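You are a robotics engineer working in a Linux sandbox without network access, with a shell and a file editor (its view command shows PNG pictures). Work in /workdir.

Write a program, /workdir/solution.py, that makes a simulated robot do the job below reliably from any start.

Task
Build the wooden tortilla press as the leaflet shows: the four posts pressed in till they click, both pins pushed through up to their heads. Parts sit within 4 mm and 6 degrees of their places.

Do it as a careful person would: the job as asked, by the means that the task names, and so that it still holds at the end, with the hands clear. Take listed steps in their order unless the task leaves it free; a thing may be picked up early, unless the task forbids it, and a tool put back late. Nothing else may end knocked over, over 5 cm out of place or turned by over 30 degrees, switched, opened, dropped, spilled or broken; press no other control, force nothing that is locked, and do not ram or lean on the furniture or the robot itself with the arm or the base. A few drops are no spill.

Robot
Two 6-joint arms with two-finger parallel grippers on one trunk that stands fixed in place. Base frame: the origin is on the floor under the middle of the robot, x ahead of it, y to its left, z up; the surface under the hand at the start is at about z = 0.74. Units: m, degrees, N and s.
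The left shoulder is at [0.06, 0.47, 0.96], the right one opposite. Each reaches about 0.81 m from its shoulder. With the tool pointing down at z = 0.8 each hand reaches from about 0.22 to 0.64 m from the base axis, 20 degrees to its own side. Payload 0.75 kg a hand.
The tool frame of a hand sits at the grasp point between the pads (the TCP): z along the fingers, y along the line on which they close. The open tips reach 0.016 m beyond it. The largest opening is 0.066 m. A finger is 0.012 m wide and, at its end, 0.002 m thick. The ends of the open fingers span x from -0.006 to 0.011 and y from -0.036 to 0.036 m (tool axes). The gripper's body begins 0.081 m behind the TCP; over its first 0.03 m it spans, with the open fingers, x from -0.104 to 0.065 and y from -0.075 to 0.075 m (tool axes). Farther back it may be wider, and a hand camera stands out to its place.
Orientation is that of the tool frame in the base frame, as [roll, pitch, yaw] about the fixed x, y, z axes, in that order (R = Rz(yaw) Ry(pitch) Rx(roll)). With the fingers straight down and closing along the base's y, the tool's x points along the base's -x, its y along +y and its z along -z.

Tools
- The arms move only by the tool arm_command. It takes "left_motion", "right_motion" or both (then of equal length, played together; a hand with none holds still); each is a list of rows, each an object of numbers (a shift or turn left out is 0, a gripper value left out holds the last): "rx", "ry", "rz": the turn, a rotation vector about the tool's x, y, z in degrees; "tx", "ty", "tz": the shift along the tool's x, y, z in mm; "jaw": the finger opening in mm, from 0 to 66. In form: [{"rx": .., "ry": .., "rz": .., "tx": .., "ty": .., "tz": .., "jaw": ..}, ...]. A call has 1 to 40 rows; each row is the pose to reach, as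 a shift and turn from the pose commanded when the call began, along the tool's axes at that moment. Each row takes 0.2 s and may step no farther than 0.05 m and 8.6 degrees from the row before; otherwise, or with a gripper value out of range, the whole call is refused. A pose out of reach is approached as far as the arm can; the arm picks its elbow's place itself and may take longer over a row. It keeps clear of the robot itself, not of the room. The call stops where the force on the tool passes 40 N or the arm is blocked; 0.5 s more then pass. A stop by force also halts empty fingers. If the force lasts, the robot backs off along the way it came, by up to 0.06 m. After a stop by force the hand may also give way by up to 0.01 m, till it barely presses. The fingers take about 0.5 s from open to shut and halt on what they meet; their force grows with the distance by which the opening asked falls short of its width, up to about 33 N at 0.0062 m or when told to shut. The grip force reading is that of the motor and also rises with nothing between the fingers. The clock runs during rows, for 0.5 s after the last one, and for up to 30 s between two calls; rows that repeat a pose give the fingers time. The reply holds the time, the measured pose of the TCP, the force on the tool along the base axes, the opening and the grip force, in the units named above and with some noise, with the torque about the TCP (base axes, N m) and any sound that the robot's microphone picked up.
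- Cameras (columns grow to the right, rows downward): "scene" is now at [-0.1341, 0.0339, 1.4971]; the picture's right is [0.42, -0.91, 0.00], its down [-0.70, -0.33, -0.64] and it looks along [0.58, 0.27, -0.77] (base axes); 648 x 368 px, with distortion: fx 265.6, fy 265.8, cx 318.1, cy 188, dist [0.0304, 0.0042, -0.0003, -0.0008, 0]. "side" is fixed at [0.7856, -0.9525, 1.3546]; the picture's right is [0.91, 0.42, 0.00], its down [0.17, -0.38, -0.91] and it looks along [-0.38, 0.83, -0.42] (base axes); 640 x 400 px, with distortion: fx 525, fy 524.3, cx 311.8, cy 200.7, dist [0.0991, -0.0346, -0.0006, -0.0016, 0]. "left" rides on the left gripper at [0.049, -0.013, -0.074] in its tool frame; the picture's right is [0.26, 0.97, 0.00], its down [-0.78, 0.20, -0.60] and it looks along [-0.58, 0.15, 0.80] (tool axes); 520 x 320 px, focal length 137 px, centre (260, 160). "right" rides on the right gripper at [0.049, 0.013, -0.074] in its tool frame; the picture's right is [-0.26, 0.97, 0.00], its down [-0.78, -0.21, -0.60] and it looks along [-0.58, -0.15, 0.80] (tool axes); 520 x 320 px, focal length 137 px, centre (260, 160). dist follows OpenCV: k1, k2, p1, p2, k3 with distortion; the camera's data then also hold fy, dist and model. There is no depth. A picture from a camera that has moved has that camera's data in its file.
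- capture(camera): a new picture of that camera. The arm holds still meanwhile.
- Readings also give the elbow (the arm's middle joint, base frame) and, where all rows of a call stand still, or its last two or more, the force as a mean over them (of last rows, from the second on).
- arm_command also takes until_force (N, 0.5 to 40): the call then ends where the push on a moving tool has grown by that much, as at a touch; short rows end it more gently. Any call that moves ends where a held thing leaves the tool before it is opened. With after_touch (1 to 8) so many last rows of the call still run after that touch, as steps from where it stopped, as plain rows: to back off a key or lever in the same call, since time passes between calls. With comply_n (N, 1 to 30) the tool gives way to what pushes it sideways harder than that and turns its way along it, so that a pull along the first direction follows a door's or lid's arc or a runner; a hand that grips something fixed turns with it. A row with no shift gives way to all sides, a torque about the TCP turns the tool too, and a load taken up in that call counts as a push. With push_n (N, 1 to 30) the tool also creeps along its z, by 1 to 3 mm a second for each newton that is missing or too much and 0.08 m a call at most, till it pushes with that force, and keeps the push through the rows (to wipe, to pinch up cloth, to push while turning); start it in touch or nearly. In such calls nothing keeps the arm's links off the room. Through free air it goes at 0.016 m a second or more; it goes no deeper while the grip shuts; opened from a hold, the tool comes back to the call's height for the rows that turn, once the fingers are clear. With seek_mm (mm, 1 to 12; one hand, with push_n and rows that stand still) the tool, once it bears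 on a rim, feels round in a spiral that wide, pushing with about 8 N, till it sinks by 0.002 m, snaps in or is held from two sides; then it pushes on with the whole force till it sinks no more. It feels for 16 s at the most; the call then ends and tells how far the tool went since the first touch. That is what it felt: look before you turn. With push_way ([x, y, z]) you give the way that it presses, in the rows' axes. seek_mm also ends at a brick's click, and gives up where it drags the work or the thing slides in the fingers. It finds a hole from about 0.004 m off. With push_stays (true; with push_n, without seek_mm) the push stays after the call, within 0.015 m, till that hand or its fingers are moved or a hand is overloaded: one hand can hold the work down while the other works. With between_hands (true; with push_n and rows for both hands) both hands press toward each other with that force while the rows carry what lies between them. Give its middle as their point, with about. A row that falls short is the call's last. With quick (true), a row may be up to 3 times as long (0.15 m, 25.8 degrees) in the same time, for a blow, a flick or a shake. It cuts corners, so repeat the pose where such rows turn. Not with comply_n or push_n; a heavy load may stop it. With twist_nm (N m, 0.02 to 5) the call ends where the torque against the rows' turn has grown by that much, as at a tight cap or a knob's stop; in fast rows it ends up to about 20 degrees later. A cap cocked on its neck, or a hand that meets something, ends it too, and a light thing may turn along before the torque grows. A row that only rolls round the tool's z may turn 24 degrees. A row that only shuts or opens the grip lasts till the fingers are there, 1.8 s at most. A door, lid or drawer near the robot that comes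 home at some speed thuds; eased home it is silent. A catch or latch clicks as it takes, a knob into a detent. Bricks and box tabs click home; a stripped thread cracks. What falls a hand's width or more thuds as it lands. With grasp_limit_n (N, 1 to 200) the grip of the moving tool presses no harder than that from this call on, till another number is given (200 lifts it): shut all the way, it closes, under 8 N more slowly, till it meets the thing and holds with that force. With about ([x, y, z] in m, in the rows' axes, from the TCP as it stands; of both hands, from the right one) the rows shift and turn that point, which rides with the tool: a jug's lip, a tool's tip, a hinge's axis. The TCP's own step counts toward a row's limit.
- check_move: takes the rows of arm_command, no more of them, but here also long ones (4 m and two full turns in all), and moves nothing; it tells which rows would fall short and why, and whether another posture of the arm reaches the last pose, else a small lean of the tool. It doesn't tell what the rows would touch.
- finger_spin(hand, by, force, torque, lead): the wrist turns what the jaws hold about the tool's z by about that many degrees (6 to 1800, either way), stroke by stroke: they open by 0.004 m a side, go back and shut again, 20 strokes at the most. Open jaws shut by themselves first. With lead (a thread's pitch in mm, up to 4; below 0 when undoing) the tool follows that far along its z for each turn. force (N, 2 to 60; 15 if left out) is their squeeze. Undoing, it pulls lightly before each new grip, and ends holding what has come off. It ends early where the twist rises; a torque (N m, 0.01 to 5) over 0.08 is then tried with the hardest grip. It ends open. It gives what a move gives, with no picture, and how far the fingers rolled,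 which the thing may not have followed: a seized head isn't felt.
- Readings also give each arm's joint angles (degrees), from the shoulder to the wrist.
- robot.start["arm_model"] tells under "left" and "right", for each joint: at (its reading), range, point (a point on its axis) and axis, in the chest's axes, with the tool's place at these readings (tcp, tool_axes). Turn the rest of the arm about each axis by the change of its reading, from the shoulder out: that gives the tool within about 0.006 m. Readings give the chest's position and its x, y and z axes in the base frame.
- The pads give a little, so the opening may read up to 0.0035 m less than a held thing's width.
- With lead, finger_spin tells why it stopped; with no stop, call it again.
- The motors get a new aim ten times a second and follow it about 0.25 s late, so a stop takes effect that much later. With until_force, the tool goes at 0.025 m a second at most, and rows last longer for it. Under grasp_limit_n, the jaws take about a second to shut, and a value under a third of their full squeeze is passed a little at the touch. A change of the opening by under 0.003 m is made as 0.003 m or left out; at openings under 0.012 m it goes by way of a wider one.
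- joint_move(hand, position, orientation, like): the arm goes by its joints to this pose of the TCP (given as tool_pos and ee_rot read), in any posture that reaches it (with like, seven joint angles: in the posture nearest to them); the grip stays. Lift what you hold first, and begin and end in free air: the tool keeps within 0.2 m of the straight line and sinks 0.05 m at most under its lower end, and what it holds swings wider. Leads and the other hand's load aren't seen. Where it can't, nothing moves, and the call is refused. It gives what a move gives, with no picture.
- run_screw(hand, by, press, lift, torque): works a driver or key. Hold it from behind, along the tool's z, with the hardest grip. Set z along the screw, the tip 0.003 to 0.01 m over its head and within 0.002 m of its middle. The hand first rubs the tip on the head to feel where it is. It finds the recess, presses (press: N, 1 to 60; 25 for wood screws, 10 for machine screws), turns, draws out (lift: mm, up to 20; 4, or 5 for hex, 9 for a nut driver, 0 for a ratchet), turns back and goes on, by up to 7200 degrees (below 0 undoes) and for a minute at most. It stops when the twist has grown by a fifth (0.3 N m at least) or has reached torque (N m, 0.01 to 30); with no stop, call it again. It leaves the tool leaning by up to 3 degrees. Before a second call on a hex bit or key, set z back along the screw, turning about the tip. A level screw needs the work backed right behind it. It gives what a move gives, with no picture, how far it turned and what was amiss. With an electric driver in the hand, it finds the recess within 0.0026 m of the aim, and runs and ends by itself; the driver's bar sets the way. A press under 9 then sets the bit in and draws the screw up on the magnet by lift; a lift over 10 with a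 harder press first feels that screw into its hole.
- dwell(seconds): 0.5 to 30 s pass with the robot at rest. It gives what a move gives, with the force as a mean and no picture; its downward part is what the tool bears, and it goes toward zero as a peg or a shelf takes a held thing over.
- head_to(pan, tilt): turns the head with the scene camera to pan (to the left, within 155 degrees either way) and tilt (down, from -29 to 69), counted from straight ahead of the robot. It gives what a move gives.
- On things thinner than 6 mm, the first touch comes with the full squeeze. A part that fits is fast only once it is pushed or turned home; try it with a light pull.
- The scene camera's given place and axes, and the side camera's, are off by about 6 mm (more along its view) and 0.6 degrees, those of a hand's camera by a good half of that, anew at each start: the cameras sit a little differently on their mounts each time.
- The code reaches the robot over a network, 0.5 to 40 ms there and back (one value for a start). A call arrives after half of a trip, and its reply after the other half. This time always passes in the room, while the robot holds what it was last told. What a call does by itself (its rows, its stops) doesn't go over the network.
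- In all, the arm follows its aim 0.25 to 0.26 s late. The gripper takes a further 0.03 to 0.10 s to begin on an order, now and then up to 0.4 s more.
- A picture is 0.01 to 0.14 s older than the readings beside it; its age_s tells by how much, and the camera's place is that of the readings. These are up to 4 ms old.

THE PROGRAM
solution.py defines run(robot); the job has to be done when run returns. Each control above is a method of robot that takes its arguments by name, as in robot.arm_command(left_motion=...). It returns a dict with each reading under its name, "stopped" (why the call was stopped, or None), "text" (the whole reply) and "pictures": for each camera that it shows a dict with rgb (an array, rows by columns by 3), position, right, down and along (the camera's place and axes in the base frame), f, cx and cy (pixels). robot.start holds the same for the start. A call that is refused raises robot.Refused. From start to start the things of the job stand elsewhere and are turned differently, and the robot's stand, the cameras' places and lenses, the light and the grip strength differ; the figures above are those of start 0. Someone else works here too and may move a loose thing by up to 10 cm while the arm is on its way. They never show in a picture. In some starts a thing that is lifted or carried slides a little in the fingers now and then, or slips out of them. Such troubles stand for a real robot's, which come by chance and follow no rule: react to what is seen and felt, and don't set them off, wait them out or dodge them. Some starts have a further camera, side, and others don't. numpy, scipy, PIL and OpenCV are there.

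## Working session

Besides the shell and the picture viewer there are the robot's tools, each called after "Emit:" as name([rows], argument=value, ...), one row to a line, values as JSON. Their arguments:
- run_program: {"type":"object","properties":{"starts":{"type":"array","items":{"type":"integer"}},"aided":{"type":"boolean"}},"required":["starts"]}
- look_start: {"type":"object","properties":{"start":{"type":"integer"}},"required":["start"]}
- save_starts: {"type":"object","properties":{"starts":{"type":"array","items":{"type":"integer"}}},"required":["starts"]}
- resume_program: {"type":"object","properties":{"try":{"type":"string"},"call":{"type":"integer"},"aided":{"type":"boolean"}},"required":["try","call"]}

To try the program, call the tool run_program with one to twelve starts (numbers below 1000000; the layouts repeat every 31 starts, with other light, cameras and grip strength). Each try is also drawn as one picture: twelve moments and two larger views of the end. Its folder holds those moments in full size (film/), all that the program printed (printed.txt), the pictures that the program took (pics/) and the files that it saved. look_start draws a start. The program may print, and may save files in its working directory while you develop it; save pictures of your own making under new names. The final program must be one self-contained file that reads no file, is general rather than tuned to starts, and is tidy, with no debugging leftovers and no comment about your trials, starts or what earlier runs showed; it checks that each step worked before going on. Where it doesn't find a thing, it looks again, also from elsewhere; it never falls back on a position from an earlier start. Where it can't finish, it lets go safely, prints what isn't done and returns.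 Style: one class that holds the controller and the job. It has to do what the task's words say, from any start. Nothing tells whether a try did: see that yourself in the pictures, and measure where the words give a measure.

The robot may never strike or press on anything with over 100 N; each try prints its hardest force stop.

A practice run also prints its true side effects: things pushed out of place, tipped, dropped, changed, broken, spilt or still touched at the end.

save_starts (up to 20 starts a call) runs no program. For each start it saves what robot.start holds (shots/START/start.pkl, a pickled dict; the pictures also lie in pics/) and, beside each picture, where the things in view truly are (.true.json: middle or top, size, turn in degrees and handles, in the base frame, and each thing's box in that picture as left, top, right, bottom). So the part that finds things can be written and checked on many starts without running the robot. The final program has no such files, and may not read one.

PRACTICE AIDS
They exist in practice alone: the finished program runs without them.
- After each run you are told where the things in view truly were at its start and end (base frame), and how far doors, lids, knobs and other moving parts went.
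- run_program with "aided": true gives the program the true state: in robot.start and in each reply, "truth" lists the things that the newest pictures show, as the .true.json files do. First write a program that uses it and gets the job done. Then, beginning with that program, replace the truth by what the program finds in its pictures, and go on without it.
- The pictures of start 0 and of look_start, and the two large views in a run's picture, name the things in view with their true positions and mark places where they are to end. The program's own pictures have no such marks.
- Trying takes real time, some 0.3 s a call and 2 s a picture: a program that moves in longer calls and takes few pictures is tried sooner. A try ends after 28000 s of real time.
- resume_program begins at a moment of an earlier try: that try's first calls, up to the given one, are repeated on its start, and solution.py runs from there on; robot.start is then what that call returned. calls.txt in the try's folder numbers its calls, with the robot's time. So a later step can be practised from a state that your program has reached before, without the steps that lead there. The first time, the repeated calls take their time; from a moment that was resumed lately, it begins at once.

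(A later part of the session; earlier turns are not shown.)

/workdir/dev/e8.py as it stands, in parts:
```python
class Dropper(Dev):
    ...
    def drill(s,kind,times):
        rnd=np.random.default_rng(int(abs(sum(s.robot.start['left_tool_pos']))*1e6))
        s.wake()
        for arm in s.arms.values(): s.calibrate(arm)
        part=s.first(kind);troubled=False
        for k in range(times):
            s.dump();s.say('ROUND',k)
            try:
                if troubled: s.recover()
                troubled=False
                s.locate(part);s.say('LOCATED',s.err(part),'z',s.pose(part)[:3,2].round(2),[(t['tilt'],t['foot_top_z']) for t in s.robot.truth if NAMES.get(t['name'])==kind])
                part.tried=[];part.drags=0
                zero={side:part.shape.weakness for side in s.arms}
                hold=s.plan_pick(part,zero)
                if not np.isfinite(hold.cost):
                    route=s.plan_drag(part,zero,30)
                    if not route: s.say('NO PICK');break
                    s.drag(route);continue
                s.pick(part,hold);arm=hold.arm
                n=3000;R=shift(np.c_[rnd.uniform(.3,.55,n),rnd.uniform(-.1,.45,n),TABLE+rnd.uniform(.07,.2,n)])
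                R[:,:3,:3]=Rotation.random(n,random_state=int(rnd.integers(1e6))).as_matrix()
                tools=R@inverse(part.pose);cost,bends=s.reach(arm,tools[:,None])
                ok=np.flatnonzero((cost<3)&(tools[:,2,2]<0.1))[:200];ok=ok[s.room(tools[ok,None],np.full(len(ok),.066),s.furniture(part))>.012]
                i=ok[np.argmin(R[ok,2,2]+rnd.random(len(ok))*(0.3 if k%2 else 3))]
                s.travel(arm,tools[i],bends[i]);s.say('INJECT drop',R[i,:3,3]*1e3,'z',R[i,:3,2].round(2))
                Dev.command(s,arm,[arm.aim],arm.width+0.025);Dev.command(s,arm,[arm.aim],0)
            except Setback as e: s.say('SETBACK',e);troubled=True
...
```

Emit:
run_program(starts=[14,15,16,17,18,19,20,21,22,23,24,25], aided=true)

```text
start 14: the program ran to its end; ended at 57 s after 30 calls; force stops 0; side effects: woodpress block is still touched; picture: runs/034_start14/film.png
truly, at the start (base frame, m): press base middle [0.359, 0.101, 0.751], turned -90.0 degrees; top plate middle [0.331, 0.391, 0.763], turned -76.0 degrees; pressure block middle [0.385, -0.128, 0.757], turned 91.0 degrees; press lever middle [0.592, 0.404, 0.752], turned -154.0 degrees; steel pin middle [0.298, -0.091, 0.764], turned -102.0 degrees; steel pin middle [0.283, -0.161, 0.764], turned -102.0 degrees; short post middle [0.562, 0.158, 0.747], turned -176.0 degrees; short post middle [0.58, -0.226, 0.747], turned -136.0 degrees; tall post middle [0.509, 0.029, 0.747], turned -146.0 degrees; tall post middle [0.316, -0.275, 0.747], turned 78.0 degrees; pin rest middle [0.295, -0.127, 0.752], turned -102.0 degrees; slotted board middle [0.495, -0.238, 0.75], turned -82.0 degrees
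truly, at the end (base frame, m): press base middle [0.359, 0.101, 0.751], turned -90.0 degrees; top plate middle [0.331, 0.391, 0.763], turned -76.0 degrees; pressure block middle [0.385, -0.128, 0.791], turned 91.0 degrees; press lever middle [0.592, 0.404, 0.752], turned -154.0 degrees; steel pin middle [0.298, -0.091, 0.764], turned -102.0 degrees; steel pin middle [0.283, -0.161, 0.764], turned -102.0 degrees; short post middle [0.562, 0.158, 0.747], turned -176.0 degrees; short post middle [0.58, -0.226, 0.747], turned -136.0 degrees; tall post middle [0.509, 0.029, 0.747], turned -146.0 degrees; tall post middle [0.316, -0.275, 0.747], turned 78.0 degrees; pin rest middle [0.295, -0.127, 0.752], turned -102.0 degrees; slotted board middle [0.495, -0.238, 0.75], turned -82.0 degrees; leaflet middle [0.727, 0.068, 0.873], turned -90.0 degrees
CRASH

start 15: the program ran to its end; ended at 58 s after 30 calls; force stops 0; side effects: woodpress block is still touched; picture: runs/034_start15/film.png
truly, at the start (base frame, m): press base middle [0.387, 0.191, 0.751], turned -89.0 degrees; top plate middle [0.374, 0.47, 0.763], turned -73.0 degrees; pressure block middle [0.626, -0.234, 0.757], turned -139.0 degrees; press lever middle [0.577, 0.521, 0.752], turned 84.0 degrees; steel pin middle [0.311, -0.013, 0.764], turned -69.0 degrees; steel pin middle [0.336, -0.08, 0.764], turned -69.0 degrees; short post middle [0.568, 0.247, 0.747], turned -72.0 degrees; short post middle [0.598, -0.019, 0.747], turned 176.0 degrees; tall post middle [0.506, -0.271, 0.747], turned -139.0 degrees; tall post middle [0.343, -0.194, 0.747], turned -132.0 degrees; pin rest middle [0.328, -0.044, 0.752], turned -69.0 degrees; slotted board middle [0.52, -0.09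, 0.75], turned -90.0 degrees; leaflet middle [0.769, 0.166, 0.873], turned -85.0 degrees
truly, at the end (base frame, m): press base middle [0.387, 0.191, 0.751], turned -89.0 degrees; top plate middle [0.374, 0.47, 0.763], turned -73.0 degrees; pressure block middle [0.623, -0.236, 0.779], turned -140.0 degrees; press lever middle [0.577, 0.521, 0.752], turned 84.0 degrees; steel pin middle [0.311, -0.013, 0.764], turned -69.0 degrees; steel pin middle [0.336, -0.08, 0.764], turned -69.0 degrees; short post middle [0.568, 0.247, 0.747], turned -72.0 degrees; short post middle [0.598, -0.019, 0.747], turned 176.0 degrees; tall post middle [0.506, -0.271, 0.747], turned -139.0 degrees; tall post middle [0.343, -0.194, 0.747], turned -132.0 degrees; slotted board middle [0.52, -0.09, 0.75], turned -90.0 degrees; pin rest middle [0.328, -0.044, 0.752], turned -69.0 degrees; leaflet middle [0.769, 0.166, 0.873], turned -85.0 degrees
CRASH

start 16: the program ran to its end; ended at 62 s after 32 calls; force stops 0; side effects: woodpress block is still touched; picture: runs/034_start16/film.png
truly, at the start (base frame, m): press base middle [0.379, 0.094, 0.751], turned -93.0 degrees; top plate middle [0.292, 0.378, 0.763], turned -91.0 degrees; pressure block middle [0.582, -0.27, 0.757], turned -64.0 degrees; press lever middle [0.604, 0.415, 0.752], turned 165.0 degrees; steel pin middle [0.266, -0.138, 0.764], turned -62.0 degrees; steel pin middle [0.3, -0.201, 0.764], turned -62.0 degrees; short post middle [0.391, -0.139, 0.747], turned 1.0 degrees; short post middle [0.526, 0.109, 0.747], turned 167.0 degrees; tall post middle [0.576, -0.105, 0.747], turned 177.0 degrees; tall post middle [0.285, -0.38, 0.747], turned 174.0 degrees; pin rest middle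 [0.287, -0.167, 0.752], turned -62.0 degrees; slotted board middle [0.47, -0.19, 0.75], turned -90.0 degrees; leaflet middle [0.729, 0.032, 0.873], turned -85.0 degrees
truly, at the end (base frame, m): press base middle [0.379, 0.094, 0.751], turned -93.0 degrees; top plate middle [0.292, 0.378, 0.763], turned -91.0 degrees; pressure block middle [0.579, -0.27, 0.786], turned -63.0 degrees; press lever middle [0.604, 0.415, 0.752], turned 165.0 degrees; steel pin middle [0.266, -0.138, 0.764], turned -62.0 degrees; steel pin middle [0.3, -0.201, 0.764], turned -62.0 degrees; short post middle [0.391, -0.139, 0.747], turned 1.0 degrees; short post middle [0.526, 0.109, 0.747], turned 167.0 degrees; tall post middle [0.576, -0.105, 0.747], turned 177.0 degrees; tall post middle [0.285, -0.38, 0.747], turned 174.0 degrees; slotted board middle [0.47, -0.19, 0.75], turned -90.0 degrees; pin rest middle [0.287, -0.167, 0.752], turned -62.0 degrees; leaflet middle [0.729, 0.032, 0.873], turned -85.0 degrees
CRASH

start 17: the program ran to its end; ended at 60 s after 34 calls; force stops 0; side effects: woodpress block is still touched; picture: runs/034_start17/film.png
truly, at the start (base frame, m): press base middle [0.429, 0.159, 0.751], turned 144.0 degrees; top plate middle [0.355, 0.458, 0.763], turned -103.0 degrees; pressure block middle [0.655, -0.21, 0.757], turned 111.0 degrees; press lever middle [0.674, 0.498, 0.752], turned -24.0 degrees; steel pin middle [0.331, -0.091, 0.764], turned -75.0 degrees; steel pin middle [0.35, -0.16, 0.764], turned -75.0 degrees; short post middle [0.442, -0.074, 0.747], turned 178.0 degrees; short post middle [0.608, -0.089, 0.747], turned -17.0 degrees; tall post middle [0.387, -0.309, 0.747], turned 113.0 degrees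; tall post middle [0.373, -0.208, 0.755], turned 114.0 degrees; pin rest middle [0.345, -0.124, 0.752], turned -75.0 degrees; slotted board middle [0.52, -0.14, 0.75], turned -90.0 degrees
truly, at the end (base frame, m): press base middle [0.429, 0.159, 0.751], turned 144.0 degrees; top plate middle [0.355, 0.458, 0.763], turned -103.0 degrees; pressure block middle [0.653, -0.213, 0.788], turned 111.0 degrees; press lever middle [0.674, 0.498, 0.752], turned -24.0 degrees; steel pin middle [0.331, -0.091, 0.764], turned -75.0 degrees; steel pin middle [0.35, -0.16, 0.764], turned -75.0 degrees; short post middle [0.442, -0.074, 0.747], turned 178.0 degrees; short post middle [0.608, -0.089, 0.747], turned -17.0 degrees; tall post middle [0.387, -0.309, 0.747], turned 113.0 degrees; tall post middle [0.373, -0.208, 0.755], turned 114.0 degrees; slotted board middle [0.52, -0.14, 0.75], turned -90.0 degrees; leaflet middle [0.784, 0.074, 0.873], turned -83.0 degrees; pin rest middle [0.345, -0.124, 0.752], turned -75.0 degrees
CRASH

start 18: the program ran to its end; ended at 59 s after 33 calls; force stops 0; side effects: woodpress block is still touched; picture: runs/034_start18/film.png
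truly, at the start (base frame, m): press base middle [0.534, 0.204, 0.751], turned 164.0 degrees; top plate middle [0.405, 0.53, 0.763], turned -78.0 degrees; pressure block middle [0.612, -0.278, 0.755], turned -69.0 degrees; press lever middle [0.612, 0.528, 0.752], turned 69.0 degrees; steel pin middle [0.364, 0.011, 0.764], turned -100.0 degrees; steel pin middle [0.351, -0.06, 0.764], turned -100.0 degrees; short post middle [0.335, 0.309, 0.747], turned -93.0 degrees; short post middle [0.492, -0.017, 0.747], turned -177.0 degrees; tall post middle [0.404, -0.16, 0.747], turned 105.0 degrees; tall post middle [0.519, -0.254, 0.747], turned 67.0 degrees; pin rest middle [0.362, -0.025, 0.752], turned -100.0 degrees; slotted board middle [0.57, -0.09, 0.75], turned -90.0 degrees
truly, at the end (base frame, m): press base middle [0.534, 0.204, 0.751], turned 164.0 degrees; top plate middle [0.405, 0.53, 0.763], turned -78.0 degrees; pressure block middle [0.609, -0.276, 0.783], turned -69.0 degrees; press lever middle [0.612, 0.528, 0.752], turned 69.0 degrees; steel pin middle [0.364, 0.011, 0.764], turned -100.0 degrees; steel pin middle [0.351, -0.06, 0.764], turned -100.0 degrees; short post middle [0.335, 0.309, 0.747], turned -93.0 degrees; short post middle [0.492, -0.017, 0.747], turned -177.0 degrees; tall post middle [0.404, -0.16, 0.747], turned 105.0 degrees; tall post middle [0.519, -0.254, 0.747], turned 67.0 degrees; slotted board middle [0.57, -0.09, 0.75], turned -90.0 degrees; pin rest middle [0.362, -0.025, 0.752], turned -100.0 degrees
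CRASH

start 19: the program ran to its end; ended at 65 s after 35 calls; force stops 0; side effects: woodpress block is still touched; picture: runs/034_start19/film.png
truly, at the start (base frame, m): press base middle [0.347, 0.329, 0.751], turned 65.0 degrees; top plate middle [0.38, 0.63, 0.763], turned -119.0 degrees; pressure block middle [0.6, 0.052, 0.757], turned 57.0 degrees; press lever middle [0.562, 0.549, 0.752], turned -87.0 degrees; steel pin middle [0.285, 0.06, 0.764], turned -89.0 degrees; steel pin middle [0.287, -0.012, 0.764], turned -89.0 degrees; short post middle [0.356, -0.087, 0.747], turned -74.0 degrees; short post middle [0.552, 0.356, 0.747], turned -169.0 degrees; tall post middle [0.286, 0.135, 0.747], turned 90.0 degrees; tall post middle [0.25, -0.071, 0.747], turned 28.0 degrees; pin rest middle [0.291, 0.024, 0.752], turned -89.0 degrees; slotted board middle [0.47, 0.01, 0.75], turned -90.0 degrees; leaflet middle [0.721, 0.378, 0.873], turned -85.0 degrees
truly, at the end (base frame, m): press base middle [0.347, 0.329, 0.751], turned 65.0 degrees; top plate middle [0.38, 0.63, 0.763], turned -119.0 degrees; pressure block middle [0.598, 0.054, 0.784], turned 57.0 degrees; press lever middle [0.562, 0.549, 0.752], turned -87.0 degrees; steel pin middle [0.285, 0.06, 0.764], turned -89.0 degrees; steel pin middle [0.287, -0.012, 0.764], turned -89.0 degrees; short post middle [0.356, -0.087, 0.747], turned -74.0 degrees; short post middle [0.552, 0.356, 0.747], turned -169.0 degrees; tall post middle [0.286, 0.135, 0.747], turned 90.0 degrees; tall post middle [0.25, -0.071, 0.747], turned 28.0 degrees; slotted board middle [0.47, 0.01, 0.75], turned -90.0 degrees; pin rest middle [0.291, 0.024, 0.752], turned -89.0 degrees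; leaflet middle [0.721, 0.378, 0.873], turned -85.0 degrees
CRASH

start 20: the program ran to its end; ended at 62 s after 31 calls; force stops 0; side effects: woodpress block is still touched; picture: runs/034_start20/film.png
truly, at the start (base frame, m): press base middle [0.471, 0.28, 0.751], turned 9.0 degrees; top plate middle [0.382, 0.558, 0.763], turned -83.0 degrees; pressure block middle [0.44, -0.108, 0.76], turned -7.0 degrees; press lever middle [0.546, 0.666, 0.752], turned 100.0 degrees; steel pin middle [0.33, -0.019, 0.764], turned -106.0 degrees; steel pin middle [0.311, -0.088, 0.764], turned -106.0 degrees; short post middle [0.532, 0.114, 0.747], turned 177.0 degrees; short post middle [0.368, 0.095, 0.747], turned -101.0 degrees; tall post middle [0.331, 0.133, 0.747], turned 79.0 degrees; tall post middle [0.6, 0.117, 0.747], turned 132.0 degrees; pin rest middle [0.325, -0.055, 0.752], turned -106.0 degrees; slotted board middle [0.52, -0.04, 0.75], turned -90.0 degrees; leaflet middle [0.784, 0.261, 0.873], turned -88.0 degrees
truly, at the end (base frame, m): press base middle [0.471, 0.28, 0.751], turned 9.0 degrees; top plate middle [0.382, 0.558, 0.763], turned -83.0 degrees; pressure block middle [0.438, -0.11, 0.792], turned -7.0 degrees; press lever middle [0.546, 0.666, 0.752], turned 100.0 degrees; steel pin middle [0.33, -0.019, 0.764], turned -106.0 degrees; steel pin middle [0.311, -0.088, 0.764], turned -106.0 degrees; short post middle [0.532, 0.114, 0.747], turned 177.0 degrees; short post middle [0.368, 0.095, 0.747], turned -101.0 degrees; tall post middle [0.331, 0.133, 0.747], turned 79.0 degrees; tall post middle [0.6, 0.117, 0.747], turned 132.0 degrees; slotted board middle [0.52, -0.04, 0.75], turned -90.0 degrees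; pin rest middle [0.325, -0.055, 0.752], turned -106.0 degrees
CRASH

start 21: the program ran to its end; ended at 63 s after 34 calls; force stops 0; side effects: woodpress block is still touched; picture: runs/034_start21/film.png
truly, at the start (base frame, m): press base middle [0.44, 0.2, 0.751], turned -90.0 degrees; top plate middle [0.403, 0.487, 0.763], turned 77.0 degrees; pressure block middle [0.575, -0.185, 0.759], turned -9.0 degrees; press lever middle [0.584, 0.292, 0.752], turned 80.0 degrees; steel pin middle [0.283, -0.051, 0.764], turned -87.0 degrees; steel pin middle [0.287, -0.122, 0.764], turned -87.0 degrees; short post middle [0.312, 0.276, 0.747], turned -80.0 degrees; short post middle [0.604, -0.006, 0.747], turned -117.0 degrees; tall post middle [0.604, 0.094, 0.747], turned -5.0 degrees; tall post middle [0.615, -0.08, 0.747], turned -9.0 degrees; pin rest middle [0.29, -0.086, 0.752], turned -87.0 degrees; slotted board middle [0.487, -0.071, 0.75], turned -89.0 degrees
truly, at the end (base frame, m): press base middle [0.44, 0.2, 0.751], turned -90.0 degrees; top plate middle [0.403, 0.487, 0.763], turned 77.0 degrees; pressure block middle [0.573, -0.184, 0.79], turned -9.0 degrees; press lever middle [0.584, 0.292, 0.752], turned 80.0 degrees; steel pin middle [0.283, -0.051, 0.764], turned -87.0 degrees; steel pin middle [0.287, -0.122, 0.764], turned -87.0 degrees; short post middle [0.312, 0.276, 0.747], turned -80.0 degrees; short post middle [0.604, -0.006, 0.747], turned -117.0 degrees; tall post middle [0.604, 0.094, 0.747], turned -5.0 degrees; tall post middle [0.615, -0.08, 0.747], turned -9.0 degrees; slotted board middle [0.487, -0.071, 0.75], turned -89.0 degrees; pin rest middle [0.29, -0.086, 0.752], turned -87.0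 degrees; leaflet middle [0.778, 0.146, 0.873], turned -90.0 degrees
CRASH

start 22: the program ran to its end; ended at 58 s after 30 calls; force stops 0; side effects: woodpress block is still touched; picture: runs/034_start22/film.png
truly, at the start (base frame, m): press base middle [0.51, 0.171, 0.751], turned 90.0 degrees; top plate middle [0.379, 0.488, 0.763], turned -164.0 degrees; pressure block middle [0.547, -0.26, 0.757], turned 170.0 degrees; press lever middle [0.662, 0.582, 0.752], turned -108.0 degrees; steel pin middle [0.323, -0.038, 0.764], turned -79.0 degrees; steel pin middle [0.337, -0.109, 0.764], turned -79.0 degrees; short post middle [0.55, 0.356, 0.747], turned -138.0 degrees; short post middle [0.325, 0.099, 0.747], turned -33.0 degrees; tall post middle [0.416, -0.158, 0.747], turned -177.0 degrees; tall post middle [0.683, -0.175, 0.747], turned 155.0 degrees; pin rest middle [0.335, -0.073, 0.752], turned -79.0 degrees; slotted board middle [0.52, -0.09, 0.75], turned -90.0 degrees
truly, at the end (base frame, m): press base middle [0.51, 0.171, 0.751], turned 90.0 degrees; top plate middle [0.379, 0.488, 0.763], turned -164.0 degrees; pressure block middle [0.546, -0.26, 0.789], turned 170.0 degrees; press lever middle [0.662, 0.582, 0.752], turned -108.0 degrees; steel pin middle [0.323, -0.038, 0.764], turned -79.0 degrees; steel pin middle [0.337, -0.109, 0.764], turned -79.0 degrees; short post middle [0.55, 0.356, 0.747], turned -138.0 degrees; short post middle [0.325, 0.099, 0.747], turned -33.0 degrees; tall post middle [0.416, -0.158, 0.747], turned -177.0 degrees; tall post middle [0.683, -0.175, 0.747], turned 155.0 degrees; slotted board middle [0.52, -0.09, 0.75], turned -90.0 degrees; pin rest middle [0.335, -0.073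, 0.752], turned -79.0 degrees
CRASH

start 23: the program ran to its end; ended at 57 s after 30 calls; force stops 0; side effects: woodpress block is still touched; picture: runs/034_start23/film.png
truly, at the start (base frame, m): press base middle [0.412, 0.182, 0.751], turned -93.0 degrees; top plate middle [0.344, 0.45, 0.763], turned -83.0 degrees; pressure block middle [0.386, -0.329, 0.757], turned -152.0 degrees; press lever middle [0.597, 0.468, 0.752], turned 89.0 degrees; steel pin middle [0.317, -0.079, 0.764], turned -92.0 degrees; steel pin middle [0.315, -0.15, 0.764], turned -92.0 degrees; short post middle [0.381, -0.23, 0.747], turned 83.0 degrees; short post middle [0.594, 0.061, 0.747], turned -116.0 degrees; tall post middle [0.461, -0.008, 0.747], turned -88.0 degrees; tall post middle [0.662, -0.257, 0.747], turned -72.0 degrees; pin rest middle [0.321, -0.115, 0.752], turned -92.0 degrees; slotted board middle [0.52, -0.14, 0.75], turned -90.0 degrees
truly, at the end (base frame, m): press base middle [0.412, 0.182, 0.751], turned -93.0 degrees; top plate middle [0.344, 0.45, 0.763], turned -83.0 degrees; pressure block middle [0.385, -0.33, 0.794], turned -152.0 degrees; press lever middle [0.597, 0.468, 0.752], turned 89.0 degrees; steel pin middle [0.317, -0.079, 0.764], turned -92.0 degrees; steel pin middle [0.315, -0.15, 0.764], turned -92.0 degrees; short post middle [0.381, -0.23, 0.747], turned 83.0 degrees; short post middle [0.594, 0.061, 0.747], turned -116.0 degrees; tall post middle [0.461, -0.008, 0.747], turned -88.0 degrees; tall post middle [0.662, -0.257, 0.747], turned -72.0 degrees; pin rest middle [0.321, -0.115, 0.752], turned -92.0 degrees; slotted board middle [0.52, -0.14, 0.75], turned -90.0 degrees
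CRASH

start 24: the program ran to its end; ended at 63 s after 31 calls; force stops 0; side effects: woodpress block is still touched; picture: runs/034_start24/film.png
truly, at the start (base frame, m): press base middle [0.339, 0.256, 0.751], turned 2.0 degrees; top plate middle [0.312, 0.633, 0.763], turned 67.0 degrees; pressure block middle [0.519, -0.161, 0.757], turned 170.0 degrees; press lever middle [0.501, 0.512, 0.752], turned 75.0 degrees; steel pin middle [0.255, 0.076, 0.764], turned -71.0 degrees; steel pin middle [0.278, 0.008, 0.764], turned -71.0 degrees; short post middle [0.516, 0.215, 0.747], turned 170.0 degrees; short post middle [0.213, -0.017, 0.747], turned -22.0 degrees; tall post middle [0.513, 0.073, 0.747], turned 25.0 degrees; tall post middle [0.349, -0.189, 0.747], turned -17.0 degrees; slotted board middle [0.42, 0.01, 0.75], turned -90.0 degrees; pin rest middle [0.271, 0.043, 0.752], turned -71.0 degrees; leaflet middle [0.679, 0.309, 0.873], turned -93.0 degrees
truly, at the end (base frame, m): press base middle [0.339, 0.256, 0.751], turned 2.0 degrees; top plate middle [0.312, 0.633, 0.763], turned 67.0 degrees; pressure block middle [0.517, -0.164, 0.787], turned 169.0 degrees; press lever middle [0.501, 0.512, 0.752], turned 75.0 degrees; steel pin middle [0.255, 0.076, 0.764], turned -71.0 degrees; steel pin middle [0.278, 0.008, 0.764], turned -71.0 degrees; short post middle [0.516, 0.215, 0.747], turned 170.0 degrees; short post middle [0.213, -0.017, 0.747], turned -22.0 degrees; tall post middle [0.513, 0.073, 0.747], turned 25.0 degrees; tall post middle [0.349, -0.189, 0.747], turned -17.0 degrees; slotted board middle [0.42, 0.01, 0.75], turned -90.0 degrees; pin rest middle [0.271, 0.043, 0.752], turned -71.0 degrees
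CRASH

start 25: the program ran to its end; ended at 58 s after 30 calls; force stops 0; side effects: woodpress block is still touched; picture: runs/034_start25/film.png
truly, at the start (base frame, m): press base middle [0.448, 0.122, 0.751], turned 87.0 degrees; top plate middle [0.424, 0.486, 0.763], turned 102.0 degrees; pressure block middle [0.378, -0.308, 0.757], turned 63.0 degrees; press lever middle [0.626, 0.414, 0.752], turned 71.0 degrees; steel pin middle [0.37, -0.132, 0.764], turned -84.0 degrees; steel pin middle [0.378, -0.203, 0.764], turned -84.0 degrees; short post middle [0.458, -0.203, 0.747], turned 141.0 degrees; short post middle [0.66, -0.109, 0.747], turned -26.0 degrees; tall post middle [0.475, -0.392, 0.747], turned 97.0 degrees; tall post middle [0.606, 0.073, 0.747], turned 166.0 degrees; pin rest middle [0.379, -0.167, 0.752], turned -84.0 degrees; slotted board middle [0.57, -0.19, 0.75], turned -90.0 degrees
truly, at the end (base frame, m): press base middle [0.448, 0.122, 0.751], turned 87.0 degrees; top plate middle [0.424, 0.486, 0.763], turned 102.0 degrees; pressure block middle [0.376, -0.307, 0.795], turned 63.0 degrees; press lever middle [0.626, 0.414, 0.752], turned 71.0 degrees; steel pin middle [0.37, -0.132, 0.764], turned -84.0 degrees; steel pin middle [0.378, -0.203, 0.764], turned -84.0 degrees; short post middle [0.458, -0.203, 0.747], turned 141.0 degrees; short post middle [0.66, -0.109, 0.747], turned -26.0 degrees; tall post middle [0.475, -0.392, 0.747], turned 97.0 degrees; tall post middle [0.606, 0.073, 0.747], turned 166.0 degrees; pin rest middle [0.379, -0.167, 0.752], turned -84.0 degrees; slotted board middle [0.57, -0.19, 0.75], turned -90.0 degrees
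CRASH
```

```bash
cd /workdir && tail -22 runs/034_start14/log.txt | cut -c1-220
```

```text
 20    46   look right 
 20    46   detect block 0.99 [ 385.  -129.2  755.8] [2mm 2d]
 20    46 LOCATED [2mm 2d] z [-0. -0.  1.] [(0, [0.74, 0.773])]
 20    46 pick block right
 22    51   look right *block:0.93/108(0.6mm 0.8d)
 24    52   look right *block:0.96/114(0.9mm 0.3d)
 27    55   close: miss [-0.4  0.9  0.6 -0.2 -0.1  0.1] grip at [14.  0. 18.] z [ 0.  0. -1.] w 0.03 cost 0.4
 28    56   closed 28.8 33.5
 30    57   look right *block:0.81/113(1.3mm 0.3d)
 30    57 CRASH Traceback (most recent call last):
  File "solution.py", line 2644, in run
    b=Dropper(robot);b.drill('block',9);b.finish();b.say('END')
                     ~~~~~~~^^^^^^^^^^^
  File "solution.py", line 2637, in drill
    i=ok[np.argmin(R[ok,2,2]+rnd.random(len(ok))*(0.3 if k%2 else 3))]
         ~~~~~~~~~^^^^^^^^^^^^^^^^^^^^^^^^^^^^^^^^^^^^^^^^^^^^^^^^^^^
    return _wrapfunc(a, 'argmin', axis=axis, out=out, **kwds)
    return bound(*args, **kwds)
ValueError: attempt to get argmin of an empty sequence
```

```bash
cd /workdir && sed -i 's/s.furniture(part))>.012\]/s.furniture(part))>.008]/; s/b.drill(.block.,9)/b.drill("block",12)/' dev/e8.py && ./mkdev dev/e8.py && ./py -c "import solution" && rm -rf runs/034_start*/pics
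```

```text
(no output)
```

Emit:
run_program(starts=[14,16,18,19,20,21,23,24], aided=true)

```text
start 14: the program ran to its end; ended at 422 s after 300 calls; force stops 0; side effects: none; picture: runs/035_start14/film.png
truly, at the start (base frame, m): press base middle [0.359, 0.101, 0.751], turned -90.0 degrees; top plate middle [0.331, 0.391, 0.763], turned -76.0 degrees; pressure block middle [0.385, -0.128, 0.757], turned 91.0 degrees; press lever middle [0.592, 0.404, 0.752], turned -154.0 degrees; steel pin middle [0.298, -0.091, 0.764], turned -102.0 degrees; steel pin middle [0.283, -0.161, 0.764], turned -102.0 degrees; short post middle [0.562, 0.158, 0.747], turned -176.0 degrees; short post middle [0.58, -0.226, 0.747], turned -136.0 degrees; tall post middle [0.509, 0.029, 0.747], turned -146.0 degrees; tall post middle [0.316, -0.275, 0.747], turned 78.0 degrees; pin rest middle [0.295, -0.127, 0.752], turned -102.0 degrees; slotted board middle [0.495, -0.238, 0.75], turned -82.0 degrees
truly, at the end (base frame, m): press base middle [0.359, 0.101, 0.751], turned -90.0 degrees; top plate middle [0.331, 0.391, 0.763], turned -76.0 degrees; pressure block middle [0.389, 0.158, 0.777], turned -155.0 degrees; press lever middle [0.596, 0.403, 0.752], turned -154.0 degrees; steel pin middle [0.298, -0.091, 0.764], turned -102.0 degrees; steel pin middle [0.283, -0.161, 0.764], turned -102.0 degrees; short post middle [0.57, 0.161, 0.747], turned 177.0 degrees; short post middle [0.58, -0.226, 0.747], turned -136.0 degrees; tall post middle [0.51, 0.029, 0.747], turned -146.0 degrees; tall post middle [0.316, -0.275, 0.747], turned 78.0 degrees

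start 16: the program ran to its end; ended at 438 s after 307 calls; force stops 0; side effects: none; picture: runs/035_start16/film.png
truly, at the start (base frame, m): press base middle [0.379, 0.094, 0.751], turned -93.0 degrees; top plate middle [0.292, 0.378, 0.763], turned -91.0 degrees; pressure block middle [0.582, -0.27, 0.757], turned -64.0 degrees; press lever middle [0.604, 0.415, 0.752], turned 165.0 degrees; steel pin middle [0.266, -0.138, 0.764], turned -62.0 degrees; steel pin middle [0.3, -0.201, 0.764], turned -62.0 degrees; short post middle [0.391, -0.139, 0.747], turned 1.0 degrees; short post middle [0.526, 0.109, 0.747], turned 167.0 degrees; tall post middle [0.576, -0.105, 0.747], turned 177.0 degrees; tall post middle [0.285, -0.38, 0.747], turned 174.0 degrees; pin rest middle [0.287, -0.167, 0.752], turned -62.0 degrees; slotted board middle [0.47, -0.19, 0.75], turned -90.0 degrees; leaflet middle [0.729, 0.032, 0.873], turned -85.0 degrees
truly, at the end (base frame, m): press base middle [0.379, 0.094, 0.751], turned -93.0 degrees; top plate middle [0.292, 0.378, 0.763], turned -91.0 degrees; pressure block middle [0.304, 0.013, 0.777], turned 54.0 degrees; press lever middle [0.605, 0.416, 0.752], turned 164.0 degrees; steel pin middle [0.266, -0.138, 0.764], turned -62.0 degrees; steel pin middle [0.3, -0.201, 0.764], turned -62.0 degrees; short post middle [0.391, -0.139, 0.747], turned 1.0 degrees; short post middle [0.526, 0.108, 0.747], turned 167.0 degrees; tall post middle [0.601, -0.108, 0.747], turned -175.0 degrees; tall post middle [0.285, -0.38, 0.747], turned 174.0 degrees

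start 18: the program ran to its end; ended at 700 s after 483 calls; force stops 0; side effects: none; picture: runs/035_start18/film.png
truly, at the start (base frame, m): press base middle [0.534, 0.204, 0.751], turned 164.0 degrees; top plate middle [0.405, 0.53, 0.763], turned -78.0 degrees; pressure block middle [0.612, -0.278, 0.755], turned -69.0 degrees; press lever middle [0.612, 0.528, 0.752], turned 69.0 degrees; steel pin middle [0.364, 0.011, 0.764], turned -100.0 degrees; steel pin middle [0.351, -0.06, 0.764], turned -100.0 degrees; short post middle [0.335, 0.309, 0.747], turned -93.0 degrees; short post middle [0.492, -0.017, 0.747], turned -177.0 degrees; tall post middle [0.404, -0.16, 0.747], turned 105.0 degrees; tall post middle [0.519, -0.254, 0.747], turned 67.0 degrees; pin rest middle [0.362, -0.025, 0.752], turned -100.0 degrees; slotted board middle [0.57, -0.09, 0.75], turned -90.0 degrees
truly, at the end (base frame, m): press base middle [0.534, 0.204, 0.751], turned 164.0 degrees; top plate middle [0.405, 0.53, 0.763], turned -78.0 degrees; pressure block middle [0.212, 0.041, 0.061], turned 102.0 degrees; press lever middle [0.611, 0.529, 0.752], turned 68.0 degrees; steel pin middle [0.363, 0.009, 0.766], turned -107.0 degrees; steel pin middle [0.351, -0.06, 0.764], turned -100.0 degrees; short post middle [0.335, 0.309, 0.747], turned -93.0 degrees; short post middle [0.493, -0.02, 0.747], turned 179.0 degrees; tall post middle [0.404, -0.16, 0.747], turned 105.0 degrees; tall post middle [0.519, -0.254, 0.747], turned 67.0 degrees

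start 19: the program ran to its end; ended at 116 s after 81 calls; force stops 0; side effects: woodpress block is still touched; picture: runs/035_start19/film.png
truly, at the start (base frame, m): press base middle [0.347, 0.329, 0.751], turned 65.0 degrees; top plate middle [0.38, 0.63, 0.763], turned -119.0 degrees; pressure block middle [0.6, 0.052, 0.757], turned 57.0 degrees; press lever middle [0.562, 0.549, 0.752], turned -87.0 degrees; steel pin middle [0.285, 0.06, 0.764], turned -89.0 degrees; steel pin middle [0.287, -0.012, 0.764], turned -89.0 degrees; short post middle [0.356, -0.087, 0.747], turned -74.0 degrees; short post middle [0.552, 0.356, 0.747], turned -169.0 degrees; tall post middle [0.286, 0.135, 0.747], turned 90.0 degrees; tall post middle [0.25, -0.071, 0.747], turned 28.0 degrees; pin rest middle [0.291, 0.024, 0.752], turned -89.0 degrees; slotted board middle [0.47, 0.01, 0.75], turned -90.0 degrees; leaflet middle [0.721, 0.378, 0.873], turned -85.0 degrees
truly, at the end (base frame, m): press base middle [0.347, 0.329, 0.751], turned 65.0 degrees; top plate middle [0.38, 0.63, 0.763], turned -119.0 degrees; pressure block middle [0.347, 0.572, 0.888], turned -102.0 degrees; press lever middle [0.562, 0.549, 0.752], turned -87.0 degrees; steel pin middle [0.285, 0.06, 0.764], turned -89.0 degrees; steel pin middle [0.287, -0.012, 0.764], turned -89.0 degrees; short post middle [0.356, -0.087, 0.747], turned -74.0 degrees; short post middle [0.552, 0.356, 0.747], turned -169.0 degrees; tall post middle [0.286, 0.135, 0.747], turned 90.0 degrees; tall post middle [0.25, -0.071, 0.747], turned 28.0 degrees; leaflet middle [0.721, 0.378, 0.873], turned -85.0 degrees

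start 20: the program ran to its end; ended at 444 s after 301 calls; force stops 0; side effects: none; picture: runs/035_start20/film.png
truly, at the start (base frame, m): press base middle [0.471, 0.28, 0.751], turned 9.0 degrees; top plate middle [0.382, 0.558, 0.763], turned -83.0 degrees; pressure block middle [0.44, -0.108, 0.76], turned -7.0 degrees; press lever middle [0.546, 0.666, 0.752], turned 100.0 degrees; steel pin middle [0.33, -0.019, 0.764], turned -106.0 degrees; steel pin middle [0.311, -0.088, 0.764], turned -106.0 degrees; short post middle [0.532, 0.114, 0.747], turned 177.0 degrees; short post middle [0.368, 0.095, 0.747], turned -101.0 degrees; tall post middle [0.331, 0.133, 0.747], turned 79.0 degrees; tall post middle [0.6, 0.117, 0.747], turned 132.0 degrees; pin rest middle [0.325, -0.055, 0.752], turned -106.0 degrees; slotted board middle [0.52, -0.04, 0.75], turned -90.0 degrees; leaflet middle [0.784, 0.261, 0.873], turned -88.0 degrees
truly, at the end (base frame, m):

start 21: the program ran to its end; ended at 1056 s after 692 calls; force stops 0; side effects: woodpress block on the floor; picture: runs/035_start21/film.png
truly, at the start (base frame, m): press base middle [0.44, 0.2, 0.751], turned -90.0 degrees; top plate middle [0.403, 0.487, 0.763], turned 77.0 degrees; pressure block middle [0.575, -0.185, 0.759], turned -9.0 degrees; press lever middle [0.584, 0.292, 0.752], turned 80.0 degrees; steel pin middle [0.283, -0.051, 0.764], turned -87.0 degrees; steel pin middle [0.287, -0.122, 0.764], turned -87.0 degrees; short post middle [0.312, 0.276, 0.747], turned -80.0 degrees; short post middle [0.604, -0.006, 0.747], turned -117.0 degrees; tall post middle [0.604, 0.094, 0.747], turned -5.0 degrees; tall post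 middle [0.615, -0.08, 0.747], turned -9.0 degrees; pin rest middle [0.29, -0.086, 0.752], turned -87.0 degrees; slotted board middle [0.487, -0.071, 0.75], turned -89.0 degrees
truly, at the end (base frame, m): press base middle [0.44, 0.2, 0.751], turned -90.0 degrees; top plate middle [0.403, 0.487, 0.763], turned 77.0 degrees; pressure block middle [0.354, 0.283, 0.017], turned -71.0 degrees; press lever middle [0.584, 0.292, 0.752], turned 80.0 degrees; steel pin middle [0.283, -0.051, 0.764], turned -87.0 degrees; steel pin middle [0.287, -0.122, 0.764], turned -87.0 degrees; short post middle [0.312, 0.276, 0.747], turned -80.0 degrees; short post middle [0.604, -0.006, 0.747], turned -117.0 degrees; tall post middle [0.604, 0.094, 0.747], turned -5.0 degrees; tall post middle [0.615, -0.08, 0.747], turned -9.0 degrees

start 23: the program ran to its end; ended at 115 s after 64 calls; force stops 0; side effects: none; picture: runs/035_start23/film.png
truly, at the start (base frame, m): press base middle [0.412, 0.182, 0.751], turned -93.0 degrees; top plate middle [0.344, 0.45, 0.763], turned -83.0 degrees; pressure block middle [0.386, -0.329, 0.757], turned -152.0 degrees; press lever middle [0.597, 0.468, 0.752], turned 89.0 degrees; steel pin middle [0.317, -0.079, 0.764], turned -92.0 degrees; steel pin middle [0.315, -0.15, 0.764], turned -92.0 degrees; short post middle [0.381, -0.23, 0.747], turned 83.0 degrees; short post middle [0.594, 0.061, 0.747], turned -116.0 degrees; tall post middle [0.461, -0.008, 0.747], turned -88.0 degrees; tall post middle [0.662, -0.257, 0.747], turned -72.0 degrees; pin rest middle [0.321, -0.115, 0.752], turned -92.0 degrees; slotted board middle [0.52, -0.14, 0.75], turned -90.0 degrees
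truly, at the end (base frame, m): press base middle [0.412, 0.182, 0.751], turned -93.0 degrees; top plate middle [0.344, 0.45, 0.763], turned -83.0 degrees; pressure block middle [0.638, 0.015, 0.755], turned -95.0 degrees; press lever middle [0.597, 0.468, 0.752], turned 89.0 degrees; steel pin middle [0.317, -0.079, 0.764], turned -92.0 degrees; steel pin middle [0.315, -0.15, 0.764], turned -92.0 degrees; short post middle [0.381, -0.23, 0.747], turned 83.0 degrees; short post middle [0.594, 0.061, 0.747], turned -116.0 degrees; tall post middle [0.461, -0.008, 0.747], turned -88.0 degrees; tall post middle [0.662, -0.257, 0.747], turned -72.0 degrees

start 24: the program ran to its end; ended at 403 s after 279 calls; force stops 0; side effects: none; picture: runs/035_start24/film.png
truly, at the start (base frame, m): press base middle [0.339, 0.256, 0.751], turned 2.0 degrees; top plate middle [0.312, 0.633, 0.763], turned 67.0 degrees; pressure block middle [0.519, -0.161, 0.757], turned 170.0 degrees; press lever middle [0.501, 0.512, 0.752], turned 75.0 degrees; steel pin middle [0.255, 0.076, 0.764], turned -71.0 degrees; steel pin middle [0.278, 0.008, 0.764], turned -71.0 degrees; short post middle [0.516, 0.215, 0.747], turned 170.0 degrees; short post middle [0.213, -0.017, 0.747], turned -22.0 degrees; tall post middle [0.513, 0.073, 0.747], turned 25.0 degrees; tall post middle [0.349, -0.189, 0.747], turned -17.0 degrees; slotted board middle [0.42, 0.01, 0.75], turned -90.0 degrees; pin rest middle [0.271, 0.043, 0.752], turned -71.0 degrees; leaflet middle [0.679, 0.309, 0.873], turned -93.0 degrees
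truly, at the end (base frame, m): press base middle [0.339, 0.256, 0.751], turned 2.0 degrees; top plate middle [0.312, 0.633, 0.763], turned 67.0 degrees; pressure block middle [0.528, 0.472, 0.754], turned 59.0 degrees; press lever middle [0.501, 0.512, 0.752], turned 75.0 degrees; steel pin middle [0.255, 0.075, 0.764], turned -71.0 degrees; steel pin middle [0.278, 0.007, 0.764], turned -72.0 degrees; short post middle [0.516, 0.212, 0.747], turned 166.0 degrees; short post middle [0.213, -0.017, 0.747], turned -22.0 degrees; tall post middle [0.513, 0.073, 0.747], turned 25.0 degrees; tall post middle [0.349, -0.189, 0.747], turned -17.0 degrees
```

```bash
cd /workdir; for s in 14 16 18 19 20 21 23 24; do echo == $s; grep -E "LOCATED|SETBACK|NO PICK|CRASH|Error" runs/035_start$s/log.txt | grep -v "has slipped" | cut -c1-130 | awk '!/nowhere/ || !seen++'; done
```

```text
== 14
 20    48 LOCATED [2mm 1d] z [-0. -0.  1.] [(0, [0.74, 0.773])]
 44    82 LOCATED [2mm 4d] z [ 0.7 -0.4  0.7] [(46, [0.732, 0.777])]
 67   113 LOCATED [2mm 1d] z [0. 0. 1.] [(0, [0.74, 0.773])]
 94   151 LOCATED [2mm 1d] z [ 0. -0. -1.] [(180, [0.74, 0.773])]
115   175 LOCATED [2mm 3d] z [-0.1 -0.  -1. ] [(180, [0.74, 0.773])]
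144   216 LOCATED [3mm 2d] z [-0.  0. -1.] [(180, [0.74, 0.773])]
164   238 LOCATED  z [-0.  0. -1.] []
192   268 LOCATED [1mm 1d] z [ 0.9  0.3 -0. ] [(90, [0.74, 0.77])]
215   300 LOCATED  z [-0.1  0.  -1. ] []
240   334 LOCATED [9mm 134d] z [-0.3  0.2  0.9] [(157, [0.74, 0.797])]
263   369 LOCATED [10mm 55d] z [-0.3  0.   0.9] [(76, [0.738, 0.797])]
267   375 SETBACK block not where expected
274   382 LOCATED [2mm 24d] z [-0.1  1.   0.2] [(76, [0.738, 0.797])]
== 16
 20    49 LOCATED [2mm 1d] z [-0.  0.  1.] [(0, [0.74, 0.773])]
 54    95 LOCATED [8mm 139d] z [ 0.4 -0.1  0.9] [(159, [0.74, 0.796])]
 82   145 LOCATED [3mm 2d] z [ 0.9  0.4 -0. ] [(90, [0.74, 0.77])]
107   181 LOCATED [2mm 1d] z [ 0. -0. -1.] [(180, [0.74, 0.773])]
133   220 LOCATED  z [ 0. -0. -1.] []
155   242 LOCATED [1mm 2d] z [-0.  0. -1.] [(180, [0.762, 0.795])]
177   274 LOCATED  z [-0.  0. -1.] []
198   302 LOCATED [3mm 2d] z [-0. -0. -1.] [(180, [0.74, 0.773])]
223   333 LOCATED [2mm 3d] z [ 0.4 -0.9 -0. ] [(90, [0.74, 0.77])]
244   361 LOCATED [2mm 2d] z [ 0.9 -0.5  0. ] [(90, [0.74, 0.77])]
266   389 LOCATED [3mm 2d] z [-0. -0. -1.] [(180, [0.74, 0.773])]
285   411 LOCATED [1mm 2d] z [ 0.  0. -1.] [(180, [0.762, 0.795])]
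== 18
 22    50 LOCATED [4mm 1d] z [0.9 0.3 0. ] [(90, [0.74, 0.77])]
 43    78 LOCATED [4mm 38d] z [-0.2 -1.  -0. ] [(90, [0.74, 0.799])]
 70   116 LOCATED [4mm 1d] z [-0.1  1.   0. ] [(90, [0.74, 0.77])]
 91   141 LOCATED [5mm 3d] z [1.  0.3 0. ] [(90, [0.74, 0.77])]
119   179 LOCATED [6mm 1d] z [ 0. -0. -1.] [(180, [0.74, 0.773])]
141   204 LOCATED [4mm 1d] z [ 0.3  0.9 -0. ] [(90, [0.74, 0.77])]
165   236 LOCATED [5mm 2d] z [-0.7 -0.8 -0. ] [(90, [0.74, 0.77])]
241   331 SETBACK the block is nowhere to be seen
== 19
 21    52 LOCATED [5mm 2d] z [ 0. -0.  1.] [(0, [0.74, 0.773])]
 45    86 SETBACK no clear path
 49    92 SETBACK no room to lay the block down
 52    94 SETBACK no room to lay the block down
 55    96 SETBACK no room to lay the block down
 58    99 SETBACK no room to lay the block down
 61   101 SETBACK no room to lay the block down
 64   103 SETBACK no room to lay the block down
 67   106 SETBACK no room to lay the block down
 70   108 SETBACK no room to lay the block down
 73   110 SETBACK no room to lay the block down
 76   112 SETBACK no room to lay the block down
== 20
 20    50 LOCATED [3mm 7d] z [-0.3  0.   0.9] [(14, [0.736, 0.784])]
 43    85 LOCATED [1mm 4d] z [ 0.3 -0.7  0.6] [(46, [0.732, 0.777])]
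 65   121 LOCATED [2mm 1d] z [-0.5  0.9 -0. ] [(90, [0.74, 0.77])]
 88   154 LOCATED [2mm 1d] z [-0.2  1.  -0. ] [(90, [0.74, 0.77])]
113   191 LOCATED [1mm 3d] z [ 0.  0. -1.] [(180, [0.762, 0.795])]
131   212 LOCATED [1mm 1d] z [ 0. -0. -1.] [(180, [0.762, 0.795])]
155   237 LOCATED [2mm 2d] z [-0.  0. -1.] [(180, [0.762, 0.795])]
182   279 LOCATED [2mm 1d] z [-0.6  0.8 -0. ] [(90, [0.74, 0.77])]
209   322 LOCATED [2mm 1d] z [ 0.1  1.  -0. ] [(90, [0.74, 0.77])]
234   357 LOCATED  z [-0.  0. -1.] []
256   387 LOCATED  z [ 0.  0. -1.] []
279   411 LOCATED [2mm 3d] z [0.2 1.  0. ] [(90, [0.74, 0.8])]
== 21
 20    50 LOCATED [2mm 6d] z [ 0.3 -0.1  1. ] [(12, [0.737, 0.782])]
 96   152 SETBACK the block is nowhere to be seen
== 23
 20    48 LOCATED [4mm 2d] z [-0. -0.  1.] [(0, [0.74, 0.773])]
 42    77 LOCATED [6mm 3d] z [ 0.7 -0.1  0.7] [(46, [0.732, 0.777])]
 58   106 LOCATED [8mm 2d] z [ 1.  -0.1 -0. ] [(90, [0.74, 0.77])]
 58   106 NO PICK
== 24
 20    51 LOCATED [3mm 1d] z [-0. -0.  1.] [(0, [0.74, 0.773])]
 44    87 LOCATED [3mm 0d] z [ 0.  0. -1.] [(180, [0.76, 0.793])]
 64   110 LOCATED  z [-0.  0. -1.] []
 86   132 LOCATED [3mm 4d] z [ 0.6 -0.5  0.7] [(46, [0.732, 0.777])]
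 99   153 LOCATED [3mm 1d] z [ 0.8 -0.6  0. ] [(90, [0.74, 0.77])]
124   193 LOCATED [3mm 0d] z [0.4 0.9 0. ] [(90, [0.74, 0.77])]
148   224 LOCATED  z [-0.  0. -1.] []
170   250 LOCATED [7mm 3d] z [ 0.2 -1.   0. ] [(91, [0.758, 0.795])]
195   292 LOCATED [4mm 2d] z [ 0. -0. -1.] [(180, [0.76, 0.793])]
219   318 LOCATED  z [-0.  0. -1.] []
241   347 LOCATED [4mm 2d] z [ 0.  0. -1.] [(180, [0.74, 0.773])]
269   384 LOCATED [3mm 45d] z [0. 0. 1.] [(46, [0.732, 0.777])]
272   392 SETBACK block not where expected
```

```bash
cd /workdir && sed -n '/^ *2[23][0-9] /,/^ *27[4-9] .*LOCATED/p' runs/035_start14/log.txt | cut -c1-200 | head -70; echo; grep -n -B12 -A14 "LOCATED \[8mm 139d" runs/035_start16/log.txt | cut -c1-200; sed -n '/ROUND 1/,/ROUND 3/p' runs/035_start19/log.txt | cut -c1-200 | head -30
```

```text
220   311   look left *block:0.83/185(0.8mm 0.4d)
223   314   close: miss [ 0.6  0.5  0.4 -0.1  0.   0.1] grip at [17.   0.   1.4] z [-0.3  0.   1. ] w 0.03 cost 0.6
224   315   closed 29.0 32.3
226   316   look left *block:0.86/165(0.5mm 0.6d)
228   324 INJECT drop [367.1 369.8 905.1] z [-0.  -0.2 -1. ]
230   326 SETBACK the block has slipped
230   326 ROUND 9
230   326 recover
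230   326 withdraw left
232   327 withdraw right
234   328 locate block
234   328 confirm block
236   330   look left 
236   330   detect block 0.00  
238   332   look left 
238   332   detect block 0.93 [564.3 443.2 756.9] [17mm 26d]
238   332 confirm block
240   334   look left 
240   334   detect block 0.72 [557.5 434.  760.3] [9mm 134d]
240   334 LOCATED [9mm 134d] z [-0.3  0.2  0.9] [(157, [0.74, 0.797])]
240   334 pick block left
243   344   look left *block:0.74/103(1.1mm 1.3d)
245   345   look left *block:0.62/116(0.9mm 1.4d)
248   348   close: miss [-0.3 -0.8 -1.2  0.1 -0.1 -0. ] grip at [ 0.5 -0.  19.2] z [ 0.5 -0.  -0.9] w 0.03 cost 0.4
249   349   closed 29.3 32.5
251   351   look left *block:0.73/110(1.1mm 1.3d)
253   359 INJECT drop [485.7 104.8 910.9] z [-0.8 -0.5 -0.4]
254   360    !! arm_command None ['heard: thud']
255   361 SETBACK the block has slipped
255   361 ROUND 10
255   361 recover
255   361 withdraw left
257   362 withdraw right
259   364 locate block
259   364 confirm block
261   367   look left 
261   367   detect block 0.76 [478.5  43.7 760. ] [10mm 55d]
263   369   look left 
263   369   detect block 0.76 [478.5  44.  760.3] [10mm 55d]
263   369 LOCATED [10mm 55d] z [-0.3  0.   0.9] [(76, [0.738, 0.797])]
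263   369 pick block left
265   374   look left *block:0.63/105(0.9mm 1.4d)
267   375   look left *block:0.59/120(0.2mm 0.5d)
267   375 SETBACK block not where expected
267   375 ROUND 11
267   375 recover
267   375 withdraw left
270   379 withdraw right
272   380 locate block
272   380 confirm block
274   382   look left 
274   382   detect block 0.86 [475.1  39.6 766. ] [2mm 24d]
274   382 LOCATED [2mm 24d] z [-0.1  1.   0.2] [(76, [0.738, 0.797])]

44- 44    80   detect block 0.75 [ 554.3 -146.8  757.4] [12mm 139d]
45- 46    83   look right 
46- 46    83   detect block 0.55 [ 553.8 -150.5  756.9] [11mm 159d]
47- 48    87   look right 
48- 48    87   detect block 0.52 [ 552.2 -151.1  757.3] [11mm 158d]
49- 50    89   look right 
50- 50    89   detect block 0.71 [ 556.8 -149.1  766.4] [3mm 113d]
51- 50    89 confirm block
52- 52    92   look right 
53- 52    92   detect block 0.51 [ 553.9 -150.4  756.9] [11mm 159d]
54- 54    95   look right 
55- 54    95   detect block 0.88 [ 552.2 -152.9  761.2] [8mm 139d]
56: 54    95 LOCATED [8mm 139d] z [ 0.4 -0.1  0.9] [(159, [0.74, 0.796])]
57- 54    95 pick block right
58- 56   100   look right *block:0.78/111(3.1mm 1.9d)
59- 58   102   look right *block:0.80/124(2.4mm 2.2d)
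60- 63   107   close: miss [ 0.3 -0.3  1.3 -0.1  0.1 -0. ] grip at [ 0.5 -0.  19.2] z [ 0.5 -0.  -0.9] w 0.03 cost 0.5
61- 64   108   closed 28.8 32.6
62- 66   110   look right *block:0.76/120(2.1mm 1.0d)
63- 68   118 INJECT drop [468.4 107.6 902.6] z [-0.3 -0.8 -0.5]
64- 69   119    !! arm_command None ['heard: thud']
65- 70   120 SETBACK the block has slipped
66- 70   120 ROUND 2
67- 70   120 recover
68- 70   120 withdraw left
69- 72   121 withdraw right
70- 75   125 locate block
 38    73 ROUND 1
 38    73 locate block
 38    73 confirm block
 40    76   look left 
 40    76   detect block 0.48 [399.8 475.  757.4] [241mm 14d]
 43    84   look left 
 43    84   detect block 0.00  
 45    86   look left 
 45    86   detect block 0.00  
 45    86 SETBACK no clear path
 45    86 ROUND 2
 45    86 recover
 45    86 withdraw right
 47    89 withdraw left
 49    92 set_down left
 49    92 SETBACK no room to lay the block down
 49    92 ROUND 3
 70   108 ROUND 10
 70   108 recover
 70   108 withdraw right
 72   109 withdraw left
 73   110 set_down left
 73   110 SETBACK no room to lay the block down
 73   110 ROUND 11
 73   110 recover
 73   110 withdraw right
 75   112 withdraw left
 76   112 set_down left
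 76   112 SETBACK no room to lay the block down
 76   112 finish
```

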